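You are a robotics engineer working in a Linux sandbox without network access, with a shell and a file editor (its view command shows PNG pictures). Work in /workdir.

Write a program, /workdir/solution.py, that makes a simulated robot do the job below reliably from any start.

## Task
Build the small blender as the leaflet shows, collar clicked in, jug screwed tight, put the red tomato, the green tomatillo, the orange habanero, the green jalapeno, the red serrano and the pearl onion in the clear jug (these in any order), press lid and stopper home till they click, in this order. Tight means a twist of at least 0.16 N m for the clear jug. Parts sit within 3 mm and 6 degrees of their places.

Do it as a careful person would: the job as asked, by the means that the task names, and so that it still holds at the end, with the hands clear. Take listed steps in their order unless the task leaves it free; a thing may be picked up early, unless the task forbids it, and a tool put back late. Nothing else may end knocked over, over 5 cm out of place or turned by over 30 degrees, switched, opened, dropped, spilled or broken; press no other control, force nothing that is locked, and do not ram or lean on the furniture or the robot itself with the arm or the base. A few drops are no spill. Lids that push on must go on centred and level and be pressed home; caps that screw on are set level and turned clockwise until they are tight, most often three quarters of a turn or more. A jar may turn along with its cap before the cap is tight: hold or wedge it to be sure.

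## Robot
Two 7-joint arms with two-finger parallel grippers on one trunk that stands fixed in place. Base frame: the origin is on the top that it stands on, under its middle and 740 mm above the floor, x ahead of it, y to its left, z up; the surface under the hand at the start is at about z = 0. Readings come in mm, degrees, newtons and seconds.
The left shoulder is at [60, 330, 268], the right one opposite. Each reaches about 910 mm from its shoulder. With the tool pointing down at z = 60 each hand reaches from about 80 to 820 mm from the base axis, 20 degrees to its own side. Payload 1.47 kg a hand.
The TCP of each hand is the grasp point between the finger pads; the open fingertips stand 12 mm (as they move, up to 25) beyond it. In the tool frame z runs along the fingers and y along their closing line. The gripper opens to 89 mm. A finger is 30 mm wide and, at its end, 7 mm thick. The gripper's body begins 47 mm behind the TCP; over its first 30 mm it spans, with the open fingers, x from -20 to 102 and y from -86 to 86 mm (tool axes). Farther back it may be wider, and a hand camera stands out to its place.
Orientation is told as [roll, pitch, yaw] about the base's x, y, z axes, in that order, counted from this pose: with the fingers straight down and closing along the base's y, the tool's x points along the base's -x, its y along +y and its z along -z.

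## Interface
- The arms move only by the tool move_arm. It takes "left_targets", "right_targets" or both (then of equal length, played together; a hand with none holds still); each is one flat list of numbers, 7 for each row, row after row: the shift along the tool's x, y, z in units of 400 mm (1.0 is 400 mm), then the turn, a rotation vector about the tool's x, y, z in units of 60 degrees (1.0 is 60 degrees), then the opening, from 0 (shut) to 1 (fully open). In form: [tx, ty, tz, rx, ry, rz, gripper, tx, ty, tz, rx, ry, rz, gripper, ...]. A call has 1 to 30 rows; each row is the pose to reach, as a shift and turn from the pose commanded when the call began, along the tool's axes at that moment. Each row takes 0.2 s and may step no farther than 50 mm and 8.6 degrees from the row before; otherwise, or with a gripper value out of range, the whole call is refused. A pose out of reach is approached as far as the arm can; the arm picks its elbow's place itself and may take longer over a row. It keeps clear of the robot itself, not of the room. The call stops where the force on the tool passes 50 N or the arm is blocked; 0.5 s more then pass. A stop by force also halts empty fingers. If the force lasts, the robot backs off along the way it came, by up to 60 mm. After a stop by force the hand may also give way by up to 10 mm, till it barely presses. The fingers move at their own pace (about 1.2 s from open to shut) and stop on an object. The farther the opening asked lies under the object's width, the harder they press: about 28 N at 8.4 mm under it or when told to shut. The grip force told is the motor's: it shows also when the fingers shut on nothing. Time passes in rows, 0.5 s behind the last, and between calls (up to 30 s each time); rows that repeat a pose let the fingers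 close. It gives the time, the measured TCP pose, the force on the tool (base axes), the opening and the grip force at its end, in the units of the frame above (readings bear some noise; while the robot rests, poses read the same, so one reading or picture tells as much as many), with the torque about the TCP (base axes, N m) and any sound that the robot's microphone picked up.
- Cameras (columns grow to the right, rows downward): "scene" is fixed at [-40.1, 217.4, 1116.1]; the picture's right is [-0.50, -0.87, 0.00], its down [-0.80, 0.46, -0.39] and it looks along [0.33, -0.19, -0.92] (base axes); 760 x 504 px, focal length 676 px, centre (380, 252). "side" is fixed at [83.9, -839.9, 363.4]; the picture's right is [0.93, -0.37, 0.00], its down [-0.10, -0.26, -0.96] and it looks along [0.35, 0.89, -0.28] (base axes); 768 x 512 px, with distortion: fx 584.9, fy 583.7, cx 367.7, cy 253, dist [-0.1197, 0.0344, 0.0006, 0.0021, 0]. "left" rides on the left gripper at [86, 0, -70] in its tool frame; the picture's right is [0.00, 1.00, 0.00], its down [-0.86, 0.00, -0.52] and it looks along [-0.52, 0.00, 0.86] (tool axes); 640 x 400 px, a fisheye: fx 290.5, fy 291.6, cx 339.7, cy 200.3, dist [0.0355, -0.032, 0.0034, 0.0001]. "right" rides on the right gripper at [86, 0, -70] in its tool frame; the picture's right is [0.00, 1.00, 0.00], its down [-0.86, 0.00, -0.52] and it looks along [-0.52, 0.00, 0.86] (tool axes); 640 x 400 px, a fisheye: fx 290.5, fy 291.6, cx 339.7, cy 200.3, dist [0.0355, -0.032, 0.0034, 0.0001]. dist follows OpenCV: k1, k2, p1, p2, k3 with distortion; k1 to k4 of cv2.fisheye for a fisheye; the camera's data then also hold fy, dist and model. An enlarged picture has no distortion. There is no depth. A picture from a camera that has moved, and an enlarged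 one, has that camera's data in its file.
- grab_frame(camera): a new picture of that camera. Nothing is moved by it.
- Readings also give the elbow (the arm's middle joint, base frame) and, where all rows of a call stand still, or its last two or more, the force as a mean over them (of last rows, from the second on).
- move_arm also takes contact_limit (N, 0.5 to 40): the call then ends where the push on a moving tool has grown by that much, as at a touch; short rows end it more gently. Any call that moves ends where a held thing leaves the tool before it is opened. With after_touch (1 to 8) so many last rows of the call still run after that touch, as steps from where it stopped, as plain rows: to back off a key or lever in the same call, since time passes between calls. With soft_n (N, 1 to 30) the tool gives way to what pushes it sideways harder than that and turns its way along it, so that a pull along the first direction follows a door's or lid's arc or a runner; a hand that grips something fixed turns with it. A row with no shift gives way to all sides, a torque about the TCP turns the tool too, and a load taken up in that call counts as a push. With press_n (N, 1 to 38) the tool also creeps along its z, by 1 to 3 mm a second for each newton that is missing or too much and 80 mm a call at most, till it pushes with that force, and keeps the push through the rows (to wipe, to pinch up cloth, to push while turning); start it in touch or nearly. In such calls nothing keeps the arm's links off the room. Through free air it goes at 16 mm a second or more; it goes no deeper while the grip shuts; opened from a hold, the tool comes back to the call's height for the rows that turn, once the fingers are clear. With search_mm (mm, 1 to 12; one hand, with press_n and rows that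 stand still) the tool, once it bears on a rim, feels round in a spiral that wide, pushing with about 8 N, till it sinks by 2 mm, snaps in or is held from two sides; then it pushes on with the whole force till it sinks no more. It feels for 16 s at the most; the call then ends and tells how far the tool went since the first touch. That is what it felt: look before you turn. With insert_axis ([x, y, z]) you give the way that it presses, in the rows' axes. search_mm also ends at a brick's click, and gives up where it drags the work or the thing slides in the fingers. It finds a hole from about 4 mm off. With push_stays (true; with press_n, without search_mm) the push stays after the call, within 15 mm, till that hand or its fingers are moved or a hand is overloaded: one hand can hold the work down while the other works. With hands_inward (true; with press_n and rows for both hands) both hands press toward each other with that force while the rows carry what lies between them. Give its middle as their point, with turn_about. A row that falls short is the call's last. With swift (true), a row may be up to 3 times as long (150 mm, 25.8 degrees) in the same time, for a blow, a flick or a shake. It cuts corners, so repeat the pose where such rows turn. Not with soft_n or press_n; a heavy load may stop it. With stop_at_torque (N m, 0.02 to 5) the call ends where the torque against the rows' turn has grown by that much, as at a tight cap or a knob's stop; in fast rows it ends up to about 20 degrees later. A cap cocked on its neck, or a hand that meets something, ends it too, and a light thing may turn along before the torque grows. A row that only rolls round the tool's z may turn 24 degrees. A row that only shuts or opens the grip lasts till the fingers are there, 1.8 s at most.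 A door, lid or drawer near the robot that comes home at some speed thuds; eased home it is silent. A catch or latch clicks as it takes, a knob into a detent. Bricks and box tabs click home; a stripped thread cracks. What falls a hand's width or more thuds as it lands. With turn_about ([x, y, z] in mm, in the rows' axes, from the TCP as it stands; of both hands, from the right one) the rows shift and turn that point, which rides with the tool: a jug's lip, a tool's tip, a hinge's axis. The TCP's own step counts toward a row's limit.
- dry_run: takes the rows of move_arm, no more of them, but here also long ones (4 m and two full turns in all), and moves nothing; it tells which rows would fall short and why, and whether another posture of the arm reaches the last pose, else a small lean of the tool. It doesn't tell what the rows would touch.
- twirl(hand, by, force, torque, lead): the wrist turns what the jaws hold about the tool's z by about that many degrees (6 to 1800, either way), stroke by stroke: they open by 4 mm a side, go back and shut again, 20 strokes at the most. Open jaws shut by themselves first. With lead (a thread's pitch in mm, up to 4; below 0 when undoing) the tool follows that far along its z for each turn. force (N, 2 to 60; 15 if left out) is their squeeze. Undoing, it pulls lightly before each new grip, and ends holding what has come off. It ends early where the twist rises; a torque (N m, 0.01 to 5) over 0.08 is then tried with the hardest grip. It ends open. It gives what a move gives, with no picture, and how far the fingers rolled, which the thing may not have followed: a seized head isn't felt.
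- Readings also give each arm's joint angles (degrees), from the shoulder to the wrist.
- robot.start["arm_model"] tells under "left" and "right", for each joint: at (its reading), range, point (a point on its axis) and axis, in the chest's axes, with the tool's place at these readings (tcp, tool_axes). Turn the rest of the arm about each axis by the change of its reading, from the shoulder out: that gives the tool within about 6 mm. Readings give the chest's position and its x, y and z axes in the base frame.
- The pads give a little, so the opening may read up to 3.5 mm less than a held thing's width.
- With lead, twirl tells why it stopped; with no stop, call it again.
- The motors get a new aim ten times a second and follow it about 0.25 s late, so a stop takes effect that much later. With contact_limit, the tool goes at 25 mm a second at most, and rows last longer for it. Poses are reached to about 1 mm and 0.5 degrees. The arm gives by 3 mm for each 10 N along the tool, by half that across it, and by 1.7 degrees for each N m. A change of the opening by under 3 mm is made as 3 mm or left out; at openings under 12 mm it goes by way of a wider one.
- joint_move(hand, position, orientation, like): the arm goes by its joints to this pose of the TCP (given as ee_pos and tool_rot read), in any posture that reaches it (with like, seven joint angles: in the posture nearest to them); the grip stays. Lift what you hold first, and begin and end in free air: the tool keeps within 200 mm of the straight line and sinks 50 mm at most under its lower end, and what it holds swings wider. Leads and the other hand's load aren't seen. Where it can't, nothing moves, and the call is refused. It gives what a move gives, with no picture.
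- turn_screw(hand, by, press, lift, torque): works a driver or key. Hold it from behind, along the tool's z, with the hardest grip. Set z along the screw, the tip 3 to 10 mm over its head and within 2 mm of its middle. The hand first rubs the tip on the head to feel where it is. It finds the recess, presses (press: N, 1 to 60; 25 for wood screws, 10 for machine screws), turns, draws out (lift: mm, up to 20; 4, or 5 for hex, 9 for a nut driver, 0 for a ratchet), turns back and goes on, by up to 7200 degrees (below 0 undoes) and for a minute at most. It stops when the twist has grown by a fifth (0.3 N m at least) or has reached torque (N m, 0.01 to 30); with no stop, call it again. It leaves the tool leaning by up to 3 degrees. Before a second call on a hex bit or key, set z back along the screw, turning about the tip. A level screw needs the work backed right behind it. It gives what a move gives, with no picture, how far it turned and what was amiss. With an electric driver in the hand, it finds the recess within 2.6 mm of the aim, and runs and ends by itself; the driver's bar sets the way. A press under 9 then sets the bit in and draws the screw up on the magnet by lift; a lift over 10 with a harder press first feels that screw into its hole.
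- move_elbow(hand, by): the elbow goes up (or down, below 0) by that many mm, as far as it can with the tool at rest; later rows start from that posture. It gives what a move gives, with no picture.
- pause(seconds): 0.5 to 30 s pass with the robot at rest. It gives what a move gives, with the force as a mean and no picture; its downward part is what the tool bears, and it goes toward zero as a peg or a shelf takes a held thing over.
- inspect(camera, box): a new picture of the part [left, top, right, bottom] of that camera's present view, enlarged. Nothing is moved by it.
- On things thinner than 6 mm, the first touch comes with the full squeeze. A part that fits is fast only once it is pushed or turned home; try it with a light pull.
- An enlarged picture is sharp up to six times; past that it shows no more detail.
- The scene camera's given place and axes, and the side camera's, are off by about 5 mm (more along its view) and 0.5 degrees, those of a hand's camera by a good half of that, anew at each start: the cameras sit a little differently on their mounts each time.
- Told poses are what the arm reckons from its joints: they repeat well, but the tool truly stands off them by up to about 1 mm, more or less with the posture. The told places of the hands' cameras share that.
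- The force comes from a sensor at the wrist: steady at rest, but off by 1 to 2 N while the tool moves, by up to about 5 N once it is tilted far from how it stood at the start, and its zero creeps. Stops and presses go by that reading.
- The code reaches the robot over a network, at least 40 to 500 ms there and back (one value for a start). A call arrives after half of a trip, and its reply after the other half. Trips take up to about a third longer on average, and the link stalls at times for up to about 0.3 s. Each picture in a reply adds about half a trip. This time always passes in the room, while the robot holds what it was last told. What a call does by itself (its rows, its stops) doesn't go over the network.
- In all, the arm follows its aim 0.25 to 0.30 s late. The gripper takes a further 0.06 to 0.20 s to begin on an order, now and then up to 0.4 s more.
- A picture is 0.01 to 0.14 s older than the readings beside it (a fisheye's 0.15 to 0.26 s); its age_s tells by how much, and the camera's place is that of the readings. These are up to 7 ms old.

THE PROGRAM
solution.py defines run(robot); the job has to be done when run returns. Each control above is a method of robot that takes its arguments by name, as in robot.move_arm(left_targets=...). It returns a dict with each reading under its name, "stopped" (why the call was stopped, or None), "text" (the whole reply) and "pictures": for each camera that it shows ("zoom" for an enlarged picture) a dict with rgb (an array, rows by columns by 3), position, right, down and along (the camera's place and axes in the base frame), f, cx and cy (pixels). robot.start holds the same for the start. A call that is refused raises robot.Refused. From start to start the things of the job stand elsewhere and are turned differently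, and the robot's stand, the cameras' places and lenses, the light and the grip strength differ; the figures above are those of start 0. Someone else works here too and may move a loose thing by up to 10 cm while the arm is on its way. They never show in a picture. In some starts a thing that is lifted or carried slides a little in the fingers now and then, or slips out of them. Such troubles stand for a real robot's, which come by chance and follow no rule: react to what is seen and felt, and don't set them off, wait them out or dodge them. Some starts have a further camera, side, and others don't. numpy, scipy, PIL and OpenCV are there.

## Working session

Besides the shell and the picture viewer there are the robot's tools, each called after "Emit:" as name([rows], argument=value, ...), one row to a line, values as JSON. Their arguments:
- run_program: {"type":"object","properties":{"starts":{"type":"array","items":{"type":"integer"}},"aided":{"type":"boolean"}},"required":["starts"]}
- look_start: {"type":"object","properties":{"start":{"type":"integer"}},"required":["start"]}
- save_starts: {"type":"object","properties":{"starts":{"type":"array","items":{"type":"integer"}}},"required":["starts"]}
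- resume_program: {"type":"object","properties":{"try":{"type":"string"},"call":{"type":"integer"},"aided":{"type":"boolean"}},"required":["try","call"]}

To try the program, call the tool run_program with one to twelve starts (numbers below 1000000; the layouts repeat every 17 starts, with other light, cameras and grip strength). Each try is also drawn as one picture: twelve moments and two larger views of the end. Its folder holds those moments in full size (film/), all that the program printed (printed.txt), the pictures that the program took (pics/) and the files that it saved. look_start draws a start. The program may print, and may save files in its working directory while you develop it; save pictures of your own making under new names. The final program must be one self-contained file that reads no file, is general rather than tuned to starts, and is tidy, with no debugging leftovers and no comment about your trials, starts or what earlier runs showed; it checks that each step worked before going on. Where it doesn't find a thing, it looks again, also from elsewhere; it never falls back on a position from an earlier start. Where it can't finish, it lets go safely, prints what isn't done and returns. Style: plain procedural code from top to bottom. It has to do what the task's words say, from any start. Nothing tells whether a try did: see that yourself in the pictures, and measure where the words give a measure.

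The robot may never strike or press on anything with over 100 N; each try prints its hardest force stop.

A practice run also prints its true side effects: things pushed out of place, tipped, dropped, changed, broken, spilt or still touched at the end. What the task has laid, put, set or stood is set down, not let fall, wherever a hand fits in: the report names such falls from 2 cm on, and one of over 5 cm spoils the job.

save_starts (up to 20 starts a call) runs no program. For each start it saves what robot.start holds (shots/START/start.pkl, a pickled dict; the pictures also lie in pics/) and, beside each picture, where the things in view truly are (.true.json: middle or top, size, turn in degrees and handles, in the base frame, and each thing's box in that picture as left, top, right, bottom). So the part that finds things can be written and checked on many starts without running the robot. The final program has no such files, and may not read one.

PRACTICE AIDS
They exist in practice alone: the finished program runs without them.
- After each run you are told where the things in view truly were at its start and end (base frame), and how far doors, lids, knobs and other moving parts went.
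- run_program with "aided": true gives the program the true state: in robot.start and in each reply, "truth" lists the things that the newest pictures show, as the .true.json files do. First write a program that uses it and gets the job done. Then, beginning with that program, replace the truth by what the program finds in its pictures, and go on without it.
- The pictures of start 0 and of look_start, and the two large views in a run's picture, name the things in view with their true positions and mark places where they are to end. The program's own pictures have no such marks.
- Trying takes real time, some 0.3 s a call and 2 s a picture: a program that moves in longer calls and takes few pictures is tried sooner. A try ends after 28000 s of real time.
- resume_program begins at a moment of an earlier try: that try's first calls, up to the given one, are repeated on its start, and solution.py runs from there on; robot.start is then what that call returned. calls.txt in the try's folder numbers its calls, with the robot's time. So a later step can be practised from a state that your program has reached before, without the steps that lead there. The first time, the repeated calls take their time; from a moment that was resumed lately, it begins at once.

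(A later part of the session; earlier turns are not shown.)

Emit:
run_program(starts=[0,14,1,3,5,7,4,9,13,15,16,2], aided=true)

```text
start 0: the program ran to its end; ended at 361 s after 266 calls; force stops 0; side effects: none; picture: runs/043_start0/film.png
truly, at the start (base frame, mm): teal motor unit middle [314.0, 85.0, 52.0], turned -72.0 degrees; steel rotor middle [447.0, 267.0, 27.0], turned 71.0 degrees; red gasket middle [288.0, 330.0, 18.0], turned -90.0 degrees; black jug collar middle [202.0, 312.0, 14.0], turned 176.0 degrees; clear jug middle [427.0, 469.0, 44.0], turned 42.0 degrees; red tomato middle [246.0, -355.0, 26.0], turned -123.0 degrees; mini jug top [382.0, 487.0, 50.0], turned 42.0 degrees; green tomatillo middle [314.0, -333.0, 23.0], turned -123.0 degrees; orange habanero middle [224.0, -289.0, 23.0], turned -123.0 degrees; green jalapeno middle [199.0, -213.0, 16.0], turned -64.0 degrees; red serrano middle [267.0, -190.0, 14.0], turned -83.0 degrees; pearl onion middle [292.0, -267.0, 24.0], turned -162.0 degrees; teal jug lid middle [409.0, -266.0, 22.0], turned 17.0 degrees; black lid stopper middle [350.0, -148.0, 20.0], turned 18.0 degrees; yellow prep board middle [370.0, 345.0, 10.0], turned -90.0 degrees; blender leaflet middle [620.0, 102.0, 133.0], turned -88.0 degrees
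truly, at the end (base frame, mm): teal motor unit middle [314.0, 85.0, 52.0], turned -72.0 degrees; steel rotor middle [318.0, 86.0, 105.0], turned 42.0 degrees; red gasket middle [234.0, 583.0, 11.0], turned -76.0 degrees; black jug collar middle [318.0, 86.0, 102.0], turned 106.0 degrees; clear jug middle [426.0, 470.0, 44.0], turned 41.0 degrees; red tomato middle [246.0, -355.0, 26.0], turned -123.0 degrees; mini jug top [381.0, 488.0, 51.0], turned 41.0 degrees; green tomatillo middle [314.0, -333.0, 23.0], turned -123.0 degrees; orange habanero middle [224.0, -289.0, 23.0], turned -123.0 degrees; green jalapeno middle [199.0, -213.0, 16.0], turned -64.0 degrees; red serrano middle [267.0, -190.0, 14.0], turned -83.0 degrees; pearl onion middle [292.0, -267.0, 24.0], turned -162.0 degrees; teal jug lid middle [409.0, -266.0, 22.0], turned 17.0 degrees; black lid stopper middle [350.0, -148.0, 20.0], turned 18.0 degrees; striped tortilla cloth middle [328.0, 609.0, 16.0], its own corners [[436.0, 572.0, 5.0], [385.0, 652.0, 7.0], [279.0, 581.0, 6.0], [362.0, 603.0, 21.0]], 20% lying open; yellow prep board middle [368.0, 345.0, 10.0], turned -90.0 degrees
truly, parts that move: window handle turns from 0 (shut) to 90 (open) degrees: 0 at the start, 0 to 0 on the way, 0 at the end
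Stopped because the gasket wasn't found. Not done: laying the gasket in, screwing the jug on, putting the tomato in, putting the tomatillo in, putting the onion in, putting the habanero in, putting the jalapeno in, putting the serrano in, pressing the lid home, pressing the stopper home.

start 14: the program ran to its end; ended at 1246 s after 750 calls; force stops 0; side effects: none; picture: runs/043_start14/film.png
truly, at the start (base frame, mm): teal motor unit middle [413.0, 60.0, 52.0], turned -78.0 degrees; steel rotor middle [366.0, 248.0, 28.0], turned -94.0 degrees; red gasket middle [289.0, 325.0, 18.0], turned -94.0 degrees; black jug collar middle [208.0, 241.0, 14.0], turned -144.0 degrees; clear jug middle [476.0, 392.0, 44.0], turned -66.0 degrees; red tomato middle [355.0, -380.0, 26.0], turned -75.0 degrees; mini jug top [507.0, 429.0, 50.0], turned -66.0 degrees; green tomatillo middle [385.0, -315.0, 23.0], turned -75.0 degrees; orange habanero middle [292.0, -351.0, 23.0], turned -75.0 degrees; green jalapeno middle [218.0, -318.0, 16.0], turned -17.0 degrees; red serrano middle [247.0, -253.0, 14.0], turned -36.0 degrees; pearl onion middle [321.0, -287.0, 24.0], turned -115.0 degrees; teal jug lid middle [399.0, -200.0, 22.0], turned 65.0 degrees; black lid stopper middle [273.0, -163.0, 20.0], turned 65.0 degrees; yellow prep board middle [372.0, 334.0, 10.0], turned -94.0 degrees; grey prep board middle [313.0, -242.0, 4.0], turned 65.0 degrees
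truly, at the end (base frame, mm): teal motor unit middle [412.0, 62.0, 52.0], turned -81.0 degrees; steel rotor middle [415.0, 64.0, 105.0], turned -118.0 degrees; red gasket middle [415.0, 62.0, 102.0], turned -131.0 degrees; black jug collar middle [415.0, 63.0, 102.0], turned -80.0 degrees; clear jug middle [413.0, 85.0, 179.0], turned 97.0 degrees; red tomato middle [404.0, 59.0, 139.0], turned -34.0 degrees; mini jug top [415.0, 63.0, 136.0], turned 97.0 degrees; green tomatillo middle [436.0, 69.0, 146.0], turned -76.0 degrees; orange habanero middle [433.0, 82.0, 175.0], turned -64.0 degrees; green jalapeno middle [406.0, 34.0, 159.0], turned -24.0 degrees; red serrano middle [425.0, 44.0, 154.0], turned -21.0 degrees; pearl onion middle [409.0, 87.0, 160.0], turned -115.0 degrees; teal jug lid middle [415.0, 63.0, 260.0], turned 107.0 degrees; black lid stopper middle [415.0, 63.0, 276.0], turned 104.0 degrees; striped tortilla cloth middle [330.0, 608.0, 18.0], its own corners [[436.0, 572.0, 4.0], [384.0, 652.0, 7.0], [282.0, 581.0, 8.0], [367.0, 604.0, 22.0]], 19% lying open; yellow prep board middle [370.0, 334.0, 10.0], turned -94.0 degrees
truly, parts that move: window sash turns from 0 (shut) to 80 (open) degrees: 0 at the start, 0 to 0 on the way, 0 at the end
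The blender is built, filled and closed.

start 1: the program ran to its end; ended at 1123 s after 742 calls; force stops 0; side effects: none; picture: runs/043_start1/film.png
truly, at the start (base frame, mm): teal motor unit middle [402.0, -176.0, 52.0], turned 10.0 degrees; steel rotor middle [468.0, 58.0, 27.0], turned 179.0 degrees; red gasket middle [295.0, 72.0, 18.0], turned -89.0 degrees; black jug collar middle [203.0, 32.0, 10.0], turned -56.0 degrees; clear jug middle [456.0, 194.0, 44.0], turned -78.0 degrees; red tomato middle [264.0, -424.0, 26.0], turned 103.0 degrees; mini jug top [494.0, 225.0, 50.0], turned -78.0 degrees; green tomatillo middle [232.0, -488.0, 23.0], turned 103.0 degrees; orange habanero middle [326.0, -455.0, 23.0], turned 103.0 degrees; green jalapeno middle [399.0, -491.0, 16.0], turned 161.0 degrees; red serrano middle [368.0, -555.0, 14.0], turned 142.0 degrees; pearl onion middle [295.0, -519.0, 24.0], turned 63.0 degrees; teal jug lid middle [214.0, -603.0, 22.0], turned -117.0 degrees; black lid stopper middle [339.0, -644.0, 20.0], turned -117.0 degrees; blender leaflet middle [630.0, -158.0, 133.0], turned -90.0 degrees; yellow prep board middle [376.0, 88.0, 10.0], turned -89.0 degrees
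truly, at the end (base frame, mm): teal motor unit middle [402.0, -176.0, 52.0], turned 11.0 degrees; steel rotor middle [402.0, -171.0, 105.0], turned 160.0 degrees; red gasket middle [402.0, -173.0, 102.0], turned -124.0 degrees; black jug collar middle [401.0, -173.0, 102.0], turned -169.0 degrees; clear jug middle [406.0, -194.0, 179.0], turned -77.0 degrees; red tomato middle [394.0, -183.0, 140.0], turned 110.0 degrees; mini jug top [401.0, -173.0, 136.0], turned -77.0 degrees; green tomatillo middle [408.0, -151.0, 147.0], turned 175.0 degrees; orange habanero middle [380.0, -158.0, 159.0], turned -10.0 degrees; green jalapeno middle [401.0, -170.0, 168.0], turned -147.0 degrees; red serrano middle [393.0, -202.0, 160.0], turned 171.0 degrees; pearl onion middle [428.0, -179.0, 156.0], turned 89.0 degrees; teal jug lid middle [401.0, -173.0, 260.0], turned 13.0 degrees; black lid stopper middle [401.0, -173.0, 276.0], turned -50.0 degrees; grey prep board middle [303.0, -566.0, 4.0], turned -117.0 degrees; striped tortilla cloth middle [330.0, 358.0, 18.0], its own corners [[436.0, 322.0, 4.0], [384.0, 402.0, 7.0], [282.0, 331.0, 8.0], [367.0, 354.0, 22.0]], 19% lying open
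The blender is built, filled and closed.

start 3: the program ran to its end; ended at 1236 s after 710 calls; force stops 0; side effects: none; picture: runs/043_start3/film.png
truly, at the start (base frame, mm): teal motor unit middle [318.0, -246.0, 52.0], turned 13.0 degrees; steel rotor middle [378.0, -38.0, 28.0], turned -88.0 degrees; red gasket middle [294.0, 31.0, 18.0], turned -88.0 degrees; black jug collar middle [476.0, -44.0, 18.0], turned -79.0 degrees; clear jug middle [330.0, 157.0, 44.0], turned 159.0 degrees; red tomato middle [248.0, -745.0, 26.0], turned -95.0 degrees; mini jug top [335.0, 108.0, 50.0], turned 159.0 degrees; green tomatillo middle [299.0, -694.0, 23.0], turned -95.0 degrees; orange habanero middle [199.0, -696.0, 23.0], turned -95.0 degrees; green jalapeno middle [140.0, -641.0, 16.0], turned -36.0 degrees; red serrano middle [189.0, -589.0, 14.0], turned -55.0 degrees; pearl onion middle [248.0, -646.0, 24.0], turned -134.0 degrees; teal jug lid middle [350.0, -590.0, 22.0], turned 45.0 degrees; black lid stopper middle [244.0, -513.0, 20.0], turned 46.0 degrees; yellow prep board middle [376.0, 48.0, 10.0], turned -88.0 degrees; grey prep board middle [255.0, -601.0, 4.0], turned 46.0 degrees
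truly, at the end (base frame, mm): teal motor unit middle [318.0, -245.0, 52.0], turned 11.0 degrees; steel rotor middle [318.0, -240.0, 105.0], turned -124.0 degrees; red gasket middle [316.0, -241.0, 102.0], turned -137.0 degrees; black jug collar middle [318.0, -241.0, 102.0], turned -170.0 degrees; clear jug middle [339.0, -238.0, 179.0], turned 10.0 degrees; red tomato middle [311.0, -252.0, 139.0], turned 3.0 degrees; mini jug top [318.0, -241.0, 136.0], turned 10.0 degrees; green tomatillo middle [330.0, -223.0, 146.0], turned -40.0 degrees; orange habanero middle [300.0, -222.0, 148.0], turned -33.0 degrees; green jalapeno middle [335.0, -249.0, 154.0], turned -46.0 degrees; red serrano middle [310.0, -235.0, 165.0], turned 29.0 degrees; pearl onion middle [305.0, -265.0, 170.0], turned -33.0 degrees; teal jug lid middle [318.0, -241.0, 260.0], turned 117.0 degrees; black lid stopper middle [318.0, -241.0, 276.0], turned 108.0 degrees; grey prep board middle [255.0, -602.0, 4.0], turned 46.0 degrees; striped tortilla cloth middle [330.0, 308.0, 18.0], its own corners [[436.0, 272.0, 4.0], [385.0, 352.0, 7.0], [282.0, 281.0, 8.0], [368.0, 304.0, 22.0]], 19% lying open
truly, parts that move: window handle turns from 0 (shut) to 90 (open) degrees: 0 at the start, 0 to 0 on the way, 0 at the end
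The blender is built, filled and closed.

start 5: the program ran to its end; ended at 324 s after 214 calls; force stops 0; side effects: none; picture: runs/043_start5/film.png
truly, at the start (base frame, mm): teal motor unit middle [304.0, -250.0, 52.0], turned -42.0 degrees; steel rotor middle [273.0, 5.0, 27.0], turned -134.0 degrees; red gasket middle [238.0, 80.0, 18.0], turned -90.0 degrees; black jug collar middle [405.0, 126.0, 18.0], turned -93.0 degrees; clear jug middle [330.0, 233.0, 45.0], turned -174.0 degrees; red tomato middle [370.0, -463.0, 26.0], turned 123.0 degrees; mini jug top [353.0, 191.0, 56.0], turned -174.0 degrees; green tomatillo middle [362.0, -535.0, 23.0], turned 123.0 degrees; orange habanero middle [439.0, -471.0, 23.0], turned 123.0 degrees; green jalapeno middle [519.0, -479.0, 16.0], turned -178.0 degrees; red serrano middle [512.0, -550.0, 14.0], turned 162.0 degrees; pearl onion middle [431.0, -541.0, 24.0], turned 83.0 degrees; teal jug lid middle [385.0, -649.0, 22.0], turned -97.0 degrees; black lid stopper middle [516.0, -644.0, 20.0], turned -97.0 degrees; window handle middle [729.0, -593.0, 534.0], turned to 0.0 degrees (shut 0.0, open 90.0); grey prep board middle [453.0, -581.0, 4.0], turned -97.0 degrees
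truly, at the end (base frame, mm): teal motor unit middle [304.0, -250.0, 52.0], turned -42.0 degrees; steel rotor middle [306.0, -246.0, 105.0], turned -175.0 degrees; red gasket middle [307.0, -248.0, 106.0], turned -163.0 degrees; black jug collar middle [306.0, -247.0, 102.0], turned -41.0 degrees; clear jug middle [330.0, 233.0, 45.0], turned -174.0 degrees; red tomato middle [370.0, -463.0, 26.0], turned 123.0 degrees; mini jug top [353.0, 191.0, 56.0], turned -174.0 degrees; green tomatillo middle [362.0, -535.0, 23.0], turned 123.0 degrees; orange habanero middle [439.0, -471.0, 23.0], turned 123.0 degrees; green jalapeno middle [519.0, -479.0, 16.0], turned -178.0 degrees; red serrano middle [512.0, -550.0, 14.0], turned 162.0 degrees; pearl onion middle [431.0, -541.0, 24.0], turned 83.0 degrees; teal jug lid middle [385.0, -649.0, 22.0], turned -97.0 degrees; black lid stopper middle [516.0, -644.0, 20.0], turned -97.0 degrees; striped tortilla cloth middle [280.0, 358.0, 18.0], its own corners [[386.0, 322.0, 4.0], [334.0, 402.0, 7.0], [232.0, 331.0, 8.0], [317.0, 354.0, 22.0]], 19% lying open; grey prep board middle [453.0, -581.0, 4.0], turned -97.0 degrees
truly, parts that move: window handle turns from 0 (shut) to 90 (open) degrees: 0 at the start, 0 to 0 on the way, 0 at the end
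Stopped because the gasket hangs out of reach. Not done: laying the gasket in, screwing the jug on, putting the tomato in, putting the tomatillo in, putting the onion in, putting the habanero in, putting the jalapeno in, putting the serrano in, pressing the lid home, pressing the stopper home.

start 7: the program ran to its end; ended at 1124 s after 812 calls; force stops 0; side effects: none; picture: runs/043_start7/film.png
truly, at the start (base frame, mm): teal motor unit middle [361.0, -157.0, 52.0], turned -131.0 degrees; steel rotor middle [430.0, 58.0, 27.0], turned 115.0 degrees; red gasket middle [288.0, 130.0, 18.0], turned -90.0 degrees; black jug collar middle [211.0, 105.0, 14.0], turned 91.0 degrees; clear jug middle [395.0, 293.0, 43.0], turned 77.0 degrees; red tomato middle [312.0, -646.0, 26.0], turned -127.0 degrees; mini jug top [348.0, 282.0, 50.0], turned 77.0 degrees; green tomatillo middle [383.0, -630.0, 23.0], turned -127.0 degrees; orange habanero middle [297.0, -578.0, 23.0], turned -128.0 degrees; green jalapeno middle [278.0, -500.0, 16.0], turned -69.0 degrees; red serrano middle [348.0, -483.0, 14.0], turned -88.0 degrees; pearl onion middle [366.0, -562.0, 24.0], turned -167.0 degrees; teal jug lid middle [482.0, -571.0, 22.0], turned 13.0 degrees; black lid stopper middle [435.0, -448.0, 20.0], turned 13.0 degrees; red peg middle [60.0, -965.0, 8.0], turned -6.0 degrees; green peg middle [65.0, -1020.0, 8.0], turned 5.0 degrees
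truly, at the end (base frame, mm): teal motor unit middle [364.0, -156.0, 52.0], turned -122.0 degrees; steel rotor middle [367.0, -159.0, 105.0], turned 99.0 degrees; red gasket middle [368.0, -158.0, 102.0], turned -92.0 degrees; black jug collar middle [367.0, -158.0, 102.0], turned -120.0 degrees; clear jug middle [345.0, -157.0, 179.0], turned 179.0 degrees; red tomato middle [363.0, -147.0, 139.0], turned -78.0 degrees; mini jug top [367.0, -158.0, 136.0], turned 179.0 degrees; green tomatillo middle [381.0, -176.0, 148.0], turned 2.0 degrees; orange habanero middle [391.0, -149.0, 160.0], turned -99.0 degrees; green jalapeno middle [367.0, -130.0, 161.0], turned 4.0 degrees; red serrano middle [347.0, -148.0, 160.0], turned 22.0 degrees; pearl onion middle [347.0, -175.0, 156.0], turned -164.0 degrees; teal jug lid middle [367.0, -158.0, 260.0], turned 75.0 degrees; black lid stopper middle [367.0, -158.0, 276.0], turned 61.0 degrees; striped tortilla cloth middle [330.0, 408.0, 18.0], its own corners [[436.0, 372.0, 4.0], [385.0, 452.0, 7.0], [282.0, 381.0, 8.0], [368.0, 404.0, 22.0]], 19% lying open; grey prep board middle [398.0, -530.0, 4.0], turned 13.0 degrees
truly, parts that move: window handle turns from 0 (shut) to 90 (open) degrees: 0 at the start, 0 to 0 on the way, 0 at the end
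The blender is built, filled and closed.

start 4: the program ran to its end; ended at 1099 s after 720 calls; force stops 0; side effects: none; picture: runs/043_start4/film.png
truly, at the start (base frame, mm): teal motor unit middle [324.0, 84.0, 52.0], turned -179.0 degrees; steel rotor middle [437.0, 295.0, 27.0], turned -40.0 degrees; red gasket middle [288.0, 330.0, 18.0], turned -90.0 degrees; black jug collar middle [318.0, 247.0, 18.0], turned -109.0 degrees; clear jug middle [431.0, 444.0, 44.0], turned 2.0 degrees; red tomato middle [476.0, -370.0, 26.0], turned -17.0 degrees; mini jug top [408.0, 487.0, 50.0], turned 2.0 degrees; green tomatillo middle [437.0, -309.0, 23.0], turned -17.0 degrees; orange habanero middle [418.0, -408.0, 23.0], turned -17.0 degrees; green jalapeno middle [351.0, -452.0, 16.0], turned 41.0 degrees; red serrano middle [311.0, -393.0, 14.0], turned 22.0 degrees; pearl onion middle [379.0, -349.0, 24.0], turned -57.0 degrees; teal jug lid middle [347.0, -236.0, 22.0], turned 123.0 degrees; black lid stopper middle [248.0, -324.0, 20.0], turned 123.0 degrees; yellow prep board middle [370.0, 345.0, 10.0], turned -90.0 degrees; blender leaflet middle [628.0, 102.0, 133.0], turned -91.0 degrees
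truly, at the end (base frame, mm): teal motor unit middle [324.0, 84.0, 52.0], turned -179.0 degrees; steel rotor middle [324.0, 82.0, 105.0], turned -54.0 degrees; red gasket middle [325.0, 80.0, 102.0], turned -120.0 degrees; black jug collar middle [324.0, 81.0, 102.0], turned -179.0 degrees; clear jug middle [339.0, 96.0, 179.0], turned 46.0 degrees; red tomato middle [335.0, 74.0, 139.0], turned 46.0 degrees; mini jug top [324.0, 81.0, 136.0], turned 46.0 degrees; green tomatillo middle [314.0, 101.0, 148.0], turned 32.0 degrees; orange habanero middle [340.0, 98.0, 163.0], turned 176.0 degrees; green jalapeno middle [320.0, 83.0, 170.0], turned 121.0 degrees; red serrano middle [338.0, 54.0, 157.0], turned 25.0 degrees; pearl onion middle [304.0, 63.0, 157.0], turned -2.0 degrees; teal jug lid middle [324.0, 81.0, 260.0], turned 155.0 degrees; black lid stopper middle [324.0, 81.0, 276.0], turned 79.0 degrees; striped tortilla cloth middle [330.0, 608.0, 18.0], its own corners [[436.0, 572.0, 4.0], [384.0, 652.0, 7.0], [282.0, 581.0, 8.0], [367.0, 604.0, 22.0]], 19% lying open; yellow prep board middle [366.0, 345.0, 10.0], turned -91.0 degrees
truly, parts that move: window handle turns from 0 (shut) to 90 (open) degrees: 0 at the start, 0 to 0 on the way, 0 at the end
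The blender is built, filled and closed.

start 9: the program ran to its end; ended at 1045 s after 726 calls; force stops 0; side effects: none; picture: runs/043_start9/film.png
truly, at the start (base frame, mm): teal motor unit middle [302.0, -227.0, 52.0], turned -120.0 degrees; steel rotor middle [401.0, 39.0, 27.0], turned -14.0 degrees; red gasket middle [273.0, 50.0, 18.0], turned -88.0 degrees; black jug collar middle [275.0, -27.0, 18.0], turned -88.0 degrees; clear jug middle [352.0, 157.0, 44.0], turned -1.0 degrees; red tomato middle [426.0, -612.0, 26.0], turned 0.0 degrees; mini jug top [331.0, 201.0, 50.0], turned -1.0 degrees; green tomatillo middle [371.0, -565.0, 23.0], turned 0.0 degrees; orange habanero middle [382.0, -665.0, 23.0], turned 0.0 degrees; green jalapeno middle [331.0, -727.0, 16.0], turned 58.0 degrees; red serrano middle [275.0, -683.0, 14.0], turned 39.0 degrees; pearl onion middle [327.0, -620.0, 24.0], turned -40.0 degrees; teal jug lid middle [263.0, -522.0, 22.0], turned 140.0 degrees; black lid stopper middle [195.0, -635.0, 20.0], turned 140.0 degrees; yellow prep board middle [355.0, 67.0, 10.0], turned -88.0 degrees; blender leaflet middle [605.0, -240.0, 133.0], turned -91.0 degrees
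truly, at the end (base frame, mm): teal motor unit middle [298.0, -223.0, 52.0], turned -129.0 degrees; steel rotor middle [301.0, -225.0, 105.0], turned -81.0 degrees; red gasket middle [300.0, -227.0, 102.0], turned -158.0 degrees; black jug collar middle [301.0, -226.0, 102.0], turned -128.0 degrees; clear jug middle [305.0, -204.0, 179.0], turned 81.0 degrees; red tomato middle [309.0, -234.0, 139.0], turned 128.0 degrees; mini jug top [301.0, -226.0, 136.0], turned 81.0 degrees; green tomatillo middle [289.0, -206.0, 149.0], turned 40.0 degrees; orange habanero middle [301.0, -222.0, 171.0], turned 91.0 degrees; green jalapeno middle [318.0, -202.0, 153.0], turned 105.0 degrees; red serrano middle [305.0, -255.0, 158.0], turned 3.0 degrees; pearl onion middle [276.0, -238.0, 157.0], turned 136.0 degrees; teal jug lid middle [301.0, -226.0, 260.0], turned -112.0 degrees; black lid stopper middle [301.0, -226.0, 276.0], turned -143.0 degrees; grey prep board middle [282.0, -617.0, 4.0], turned 140.0 degrees; striped tortilla cloth middle [330.0, 308.0, 18.0], its own corners [[436.0, 272.0, 4.0], [384.0, 352.0, 7.0], [282.0, 281.0, 8.0], [367.0, 304.0, 22.0]], 19% lying open
truly, parts that move: window handle turns from 0 (shut) to 90 (open) degrees: 0 at the start, 0 to 0 on the way, 0 at the end
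The blender is built, filled and closed.

start 13: the program ran to its end; ended at 1010 s after 741 calls; force stops 0; side effects: none; picture: runs/043_start13/film.png
truly, at the start (base frame, mm): teal motor unit middle [325.0, 36.0, 52.0], turned 104.0 degrees; steel rotor middle [478.0, 192.0, 27.0], turned -121.0 degrees; red gasket middle [288.0, 280.0, 18.0], turned -90.0 degrees; black jug collar middle [309.0, 410.0, 18.0], turned -37.0 degrees; clear jug middle [477.0, 414.0, 44.0], turned 129.0 degrees; red tomato middle [172.0, -241.0, 26.0], turned 151.0 degrees; mini jug top [457.0, 370.0, 50.0], turned 129.0 degrees; green tomatillo middle [198.0, -308.0, 23.0], turned 151.0 degrees; orange habanero middle [237.0, -216.0, 23.0], turned 151.0 degrees; green jalapeno middle [311.0, -186.0, 16.0], turned -151.0 degrees; red serrano middle [338.0, -252.0, 14.0], turned -170.0 degrees; pearl onion middle [263.0, -281.0, 24.0], turned 111.0 degrees; teal jug lid middle [272.0, -398.0, 22.0], turned -69.0 degrees; black lid stopper middle [386.0, -332.0, 20.0], turned -69.0 degrees; yellow prep board middle [370.0, 295.0, 10.0], turned -90.0 degrees; blender leaflet middle [625.0, 30.0, 133.0], turned -90.0 degrees
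truly, at the end (base frame, mm): teal motor unit middle [324.0, 39.0, 52.0], turned 99.0 degrees; steel rotor middle [320.0, 39.0, 105.0], turned -143.0 degrees; red gasket middle [320.0, 37.0, 102.0], turned -133.0 degrees; black jug collar middle [320.0, 38.0, 102.0], turned -84.0 degrees; clear jug middle [298.0, 36.0, 179.0], turned -175.0 degrees; red tomato middle [319.0, 25.0, 140.0], turned 124.0 degrees; mini jug top [320.0, 38.0, 136.0], turned -175.0 degrees; green tomatillo middle [323.0, 60.0, 146.0], turned -135.0 degrees; orange habanero middle [346.0, 38.0, 156.0], turned -70.0 degrees; green jalapeno middle [323.0, 38.0, 167.0], turned -127.0 degrees; red serrano middle [313.0, 57.0, 171.0], turned -64.0 degrees; pearl onion middle [294.0, 44.0, 160.0], turned 109.0 degrees; teal jug lid middle [320.0, 38.0, 260.0], turned 48.0 degrees; black lid stopper middle [320.0, 38.0, 276.0], turned -11.0 degrees; striped tortilla cloth middle [330.0, 558.0, 18.0], its own corners [[436.0, 522.0, 4.0], [384.0, 602.0, 7.0], [282.0, 531.0, 8.0], [367.0, 554.0, 22.0]], 19% lying open
truly, parts that move: window sash turns from 0 (shut) to 80 (open) degrees: 0 at the start, 0 to 0 on the way, 0 at the end
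The blender is built, filled and closed.

start 15: the program ran to its end; ended at 977 s after 716 calls; force stops 0; side effects: none; picture: runs/043_start15/film.png
truly, at the start (base frame, mm): teal motor unit middle [387.0, 184.0, 52.0], turned -179.0 degrees; steel rotor middle [242.0, 513.0, 27.0], turned 164.0 degrees; red gasket middle [288.0, 430.0, 18.0], turned -90.0 degrees; black jug collar middle [253.0, 343.0, 18.0], turned 9.0 degrees; clear jug middle [411.0, 392.0, 45.0], turned -92.0 degrees; red tomato middle [153.0, -132.0, 26.0], turned -168.0 degrees; mini jug top [456.0, 412.0, 50.0], turned -92.0 degrees; green tomatillo middle [217.0, -165.0, 23.0], turned -168.0 degrees; orange habanero middle [185.0, -70.0, 23.0], turned -168.0 degrees; green jalapeno middle [221.0, 2.0, 16.0], turned -109.0 degrees; red serrano middle [286.0, -30.0, 14.0], turned -129.0 degrees; pearl onion middle [248.0, -102.0, 24.0], turned 152.0 degrees; teal jug lid middle [332.0, -184.0, 22.0], turned -28.0 degrees; black lid stopper middle [374.0, -59.0, 20.0], turned -28.0 degrees; blender leaflet middle [617.0, 205.0, 133.0], turned -89.0 degrees; grey prep board middle [293.0, -96.0, 4.0], turned -28.0 degrees
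truly, at the end (base frame, mm): teal motor unit middle [385.0, 184.0, 52.0], turned 176.0 degrees; steel rotor middle [384.0, 180.0, 105.0], turned 85.0 degrees; red gasket middle [386.0, 181.0, 102.0], turned -95.0 degrees; black jug collar middle [385.0, 180.0, 102.0], turned -4.0 degrees; clear jug middle [365.0, 171.0, 179.0], turned -154.0 degrees; red tomato middle [395.0, 174.0, 139.0], turned -150.0 degrees; mini jug top [385.0, 180.0, 136.0], turned -154.0 degrees; green tomatillo middle [364.0, 190.0, 147.0], turned -104.0 degrees; orange habanero middle [410.0, 173.0, 170.0], turned -65.0 degrees; green jalapeno middle [386.0, 208.0, 149.0], turned 115.0 degrees; red serrano middle [386.0, 183.0, 164.0], turned -78.0 degrees; pearl onion middle [369.0, 158.0, 158.0], turned 177.0 degrees; teal jug lid middle [385.0, 180.0, 260.0], turned 3.0 degrees; black lid stopper middle [385.0, 180.0, 276.0], turned 1.0 degrees; yellow prep board middle [370.0, 445.0, 10.0], turned -90.0 degrees; striped tortilla cloth middle [330.0, 708.0, 18.0], its own corners [[436.0, 672.0, 4.0], [385.0, 752.0, 7.0], [282.0, 681.0, 8.0], [368.0, 704.0, 22.0]], 19% lying open
truly, parts that move: window handle turns from 0 (shut) to 90 (open) degrees: 0 at the start, 0 to 0 on the way, 0 at the end; window sash turns from 0 (shut) to 80 (open) degrees: 0 at the start, 0 to 0 on the way, 0 at the end
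solution.py:392: UserWarning: Gimbal lock detected. Setting third angle to zero since it is not possible to uniquely determine all angles.
  if swing(hand, pose, joints):
The blender is built, filled and closed.

start 16: the program ran to its end; ended at 1170 s after 755 calls; force stops 0; side effects: none; picture: runs/043_start16/film.png
truly, at the start (base frame, mm): teal motor unit middle [290.0, -217.0, 52.0], turned -160.0 degrees; steel rotor middle [454.0, -45.0, 27.0], turned -24.0 degrees; red gasket middle [288.0, 30.0, 18.0], turned -90.0 degrees; black jug collar middle [204.0, 12.0, 14.0], turned 177.0 degrees; clear jug middle [438.0, 185.0, 44.0], turned 8.0 degrees; red tomato middle [203.0, -438.0, 26.0], turned 115.0 degrees; mini jug top [410.0, 225.0, 50.0], turned 8.0 degrees; green tomatillo middle [185.0, -508.0, 23.0], turned 115.0 degrees; orange habanero middle [271.0, -456.0, 23.0], turned 115.0 degrees; green jalapeno middle [348.0, -476.0, 16.0], turned 173.0 degrees; red serrano middle [331.0, -546.0, 14.0], turned 154.0 degrees; pearl onion middle [253.0, -524.0, 24.0], turned 75.0 degrees; teal jug lid middle [190.0, -624.0, 22.0], turned -105.0 degrees; black lid stopper middle [321.0, -639.0, 20.0], turned -105.0 degrees; yellow prep board middle [370.0, 45.0, 10.0], turned -90.0 degrees; blender leaflet middle [620.0, -259.0, 133.0], turned -88.0 degrees
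truly, at the end (base frame, mm): teal motor unit middle [289.0, -216.0, 52.0], turned -159.0 degrees; steel rotor middle [291.0, -219.0, 105.0], turned -32.0 degrees; red gasket middle [289.0, -220.0, 102.0], turned -85.0 degrees; black jug collar middle [290.0, -219.0, 102.0], turned -156.0 degrees; clear jug middle [292.0, -197.0, 179.0], turned 85.0 degrees; red tomato middle [285.0, -231.0, 139.0], turned -162.0 degrees; mini jug top [290.0, -219.0, 136.0], turned 85.0 degrees; green tomatillo middle [299.0, -199.0, 146.0], turned 170.0 degrees; orange habanero middle [316.0, -227.0, 153.0], turned -5.0 degrees; green jalapeno middle [290.0, -224.0, 166.0], turned -149.0 degrees; red serrano middle [282.0, -198.0, 172.0], turned -137.0 degrees; pearl onion middle [266.0, -207.0, 155.0], turned 160.0 degrees; teal jug lid middle [290.0, -219.0, 260.0], turned 36.0 degrees; black lid stopper middle [290.0, -219.0, 276.0], turned -41.0 degrees; grey prep board middle [269.0, -568.0, 4.0], turned -105.0 degrees; striped tortilla cloth middle [330.0, 308.0, 18.0], its own corners [[436.0, 272.0, 4.0], [385.0, 352.0, 7.0], [282.0, 281.0, 8.0], [368.0, 304.0, 22.0]], 19% lying open
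The blender is built, filled and closed.

start 2: the program ran to its end; ended at 1089 s after 701 calls; force stops 0; side effects: none; picture: runs/043_start2/film.png
truly, at the start (base frame, mm): teal motor unit middle [319.0, -125.0, 52.0], turned -70.0 degrees; steel rotor middle [382.0, 153.0, 27.0], turned -86.0 degrees; red gasket middle [224.0, 132.0, 18.0], turned -90.0 degrees; black jug collar middle [417.0, 61.0, 18.0], turned 84.0 degrees; clear jug middle [230.0, 275.0, 43.0], turned 90.0 degrees; red tomato middle [204.0, -608.0, 26.0], turned -146.0 degrees; mini jug top [187.0, 254.0, 50.0], turned 90.0 degrees; green tomatillo middle [275.0, -615.0, 23.0], turned -146.0 degrees; orange habanero middle [210.0, -538.0, 23.0], turned -146.0 degrees; green jalapeno middle [217.0, -458.0, 16.0], turned -88.0 degrees; red serrano middle [289.0, -464.0, 14.0], turned -107.0 degrees; pearl onion middle [281.0, -545.0, 24.0], turned 174.0 degrees; teal jug lid middle [389.0, -590.0, 22.0], turned -6.0 degrees; black lid stopper middle [382.0, -459.0, 20.0], turned -6.0 degrees; blender leaflet middle [566.0, -129.0, 133.0], turned -91.0 degrees; yellow prep board middle [306.0, 147.0, 10.0], turned -90.0 degrees
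truly, at the end (base frame, mm): teal motor unit middle [319.0, -125.0, 52.0], turned -70.0 degrees; steel rotor middle [324.0, -124.0, 105.0], turned -127.0 degrees; red gasket middle [323.0, -123.0, 102.0], turned -103.0 degrees; black jug collar middle [323.0, -124.0, 102.0], turned 112.0 degrees; clear jug middle [331.0, -104.0, 179.0], turned 68.0 degrees; red tomato middle [310.0, -123.0, 139.0], turned -36.0 degrees; mini jug top [323.0, -124.0, 136.0], turned 68.0 degrees; green tomatillo middle [343.0, -126.0, 144.0], turned -88.0 degrees; orange habanero middle [327.0, -149.0, 156.0], turned 65.0 degrees; green jalapeno middle [322.0, -126.0, 167.0], turned 26.0 degrees; red serrano middle [341.0, -137.0, 169.0], turned 12.0 degrees; pearl onion middle [327.0, -99.0, 161.0], turned -89.0 degrees; teal jug lid middle [323.0, -124.0, 260.0], turned 74.0 degrees; black lid stopper middle [323.0, -124.0, 276.0], turned 44.0 degrees; grey prep board middle [320.0, -523.0, 4.0], turned -6.0 degrees; striped tortilla cloth middle [280.0, 408.0, 18.0], its own corners [[386.0, 372.0, 4.0], [334.0, 452.0, 7.0], [232.0, 381.0, 8.0], [317.0, 404.0, 22.0]], 19% lying open
truly, parts that move: window handle turns from 0 (shut) to 90 (open) degrees: 0 at the start, 0 to 0 on the way, 0 at the end
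The blender is built, filled and closed.
```

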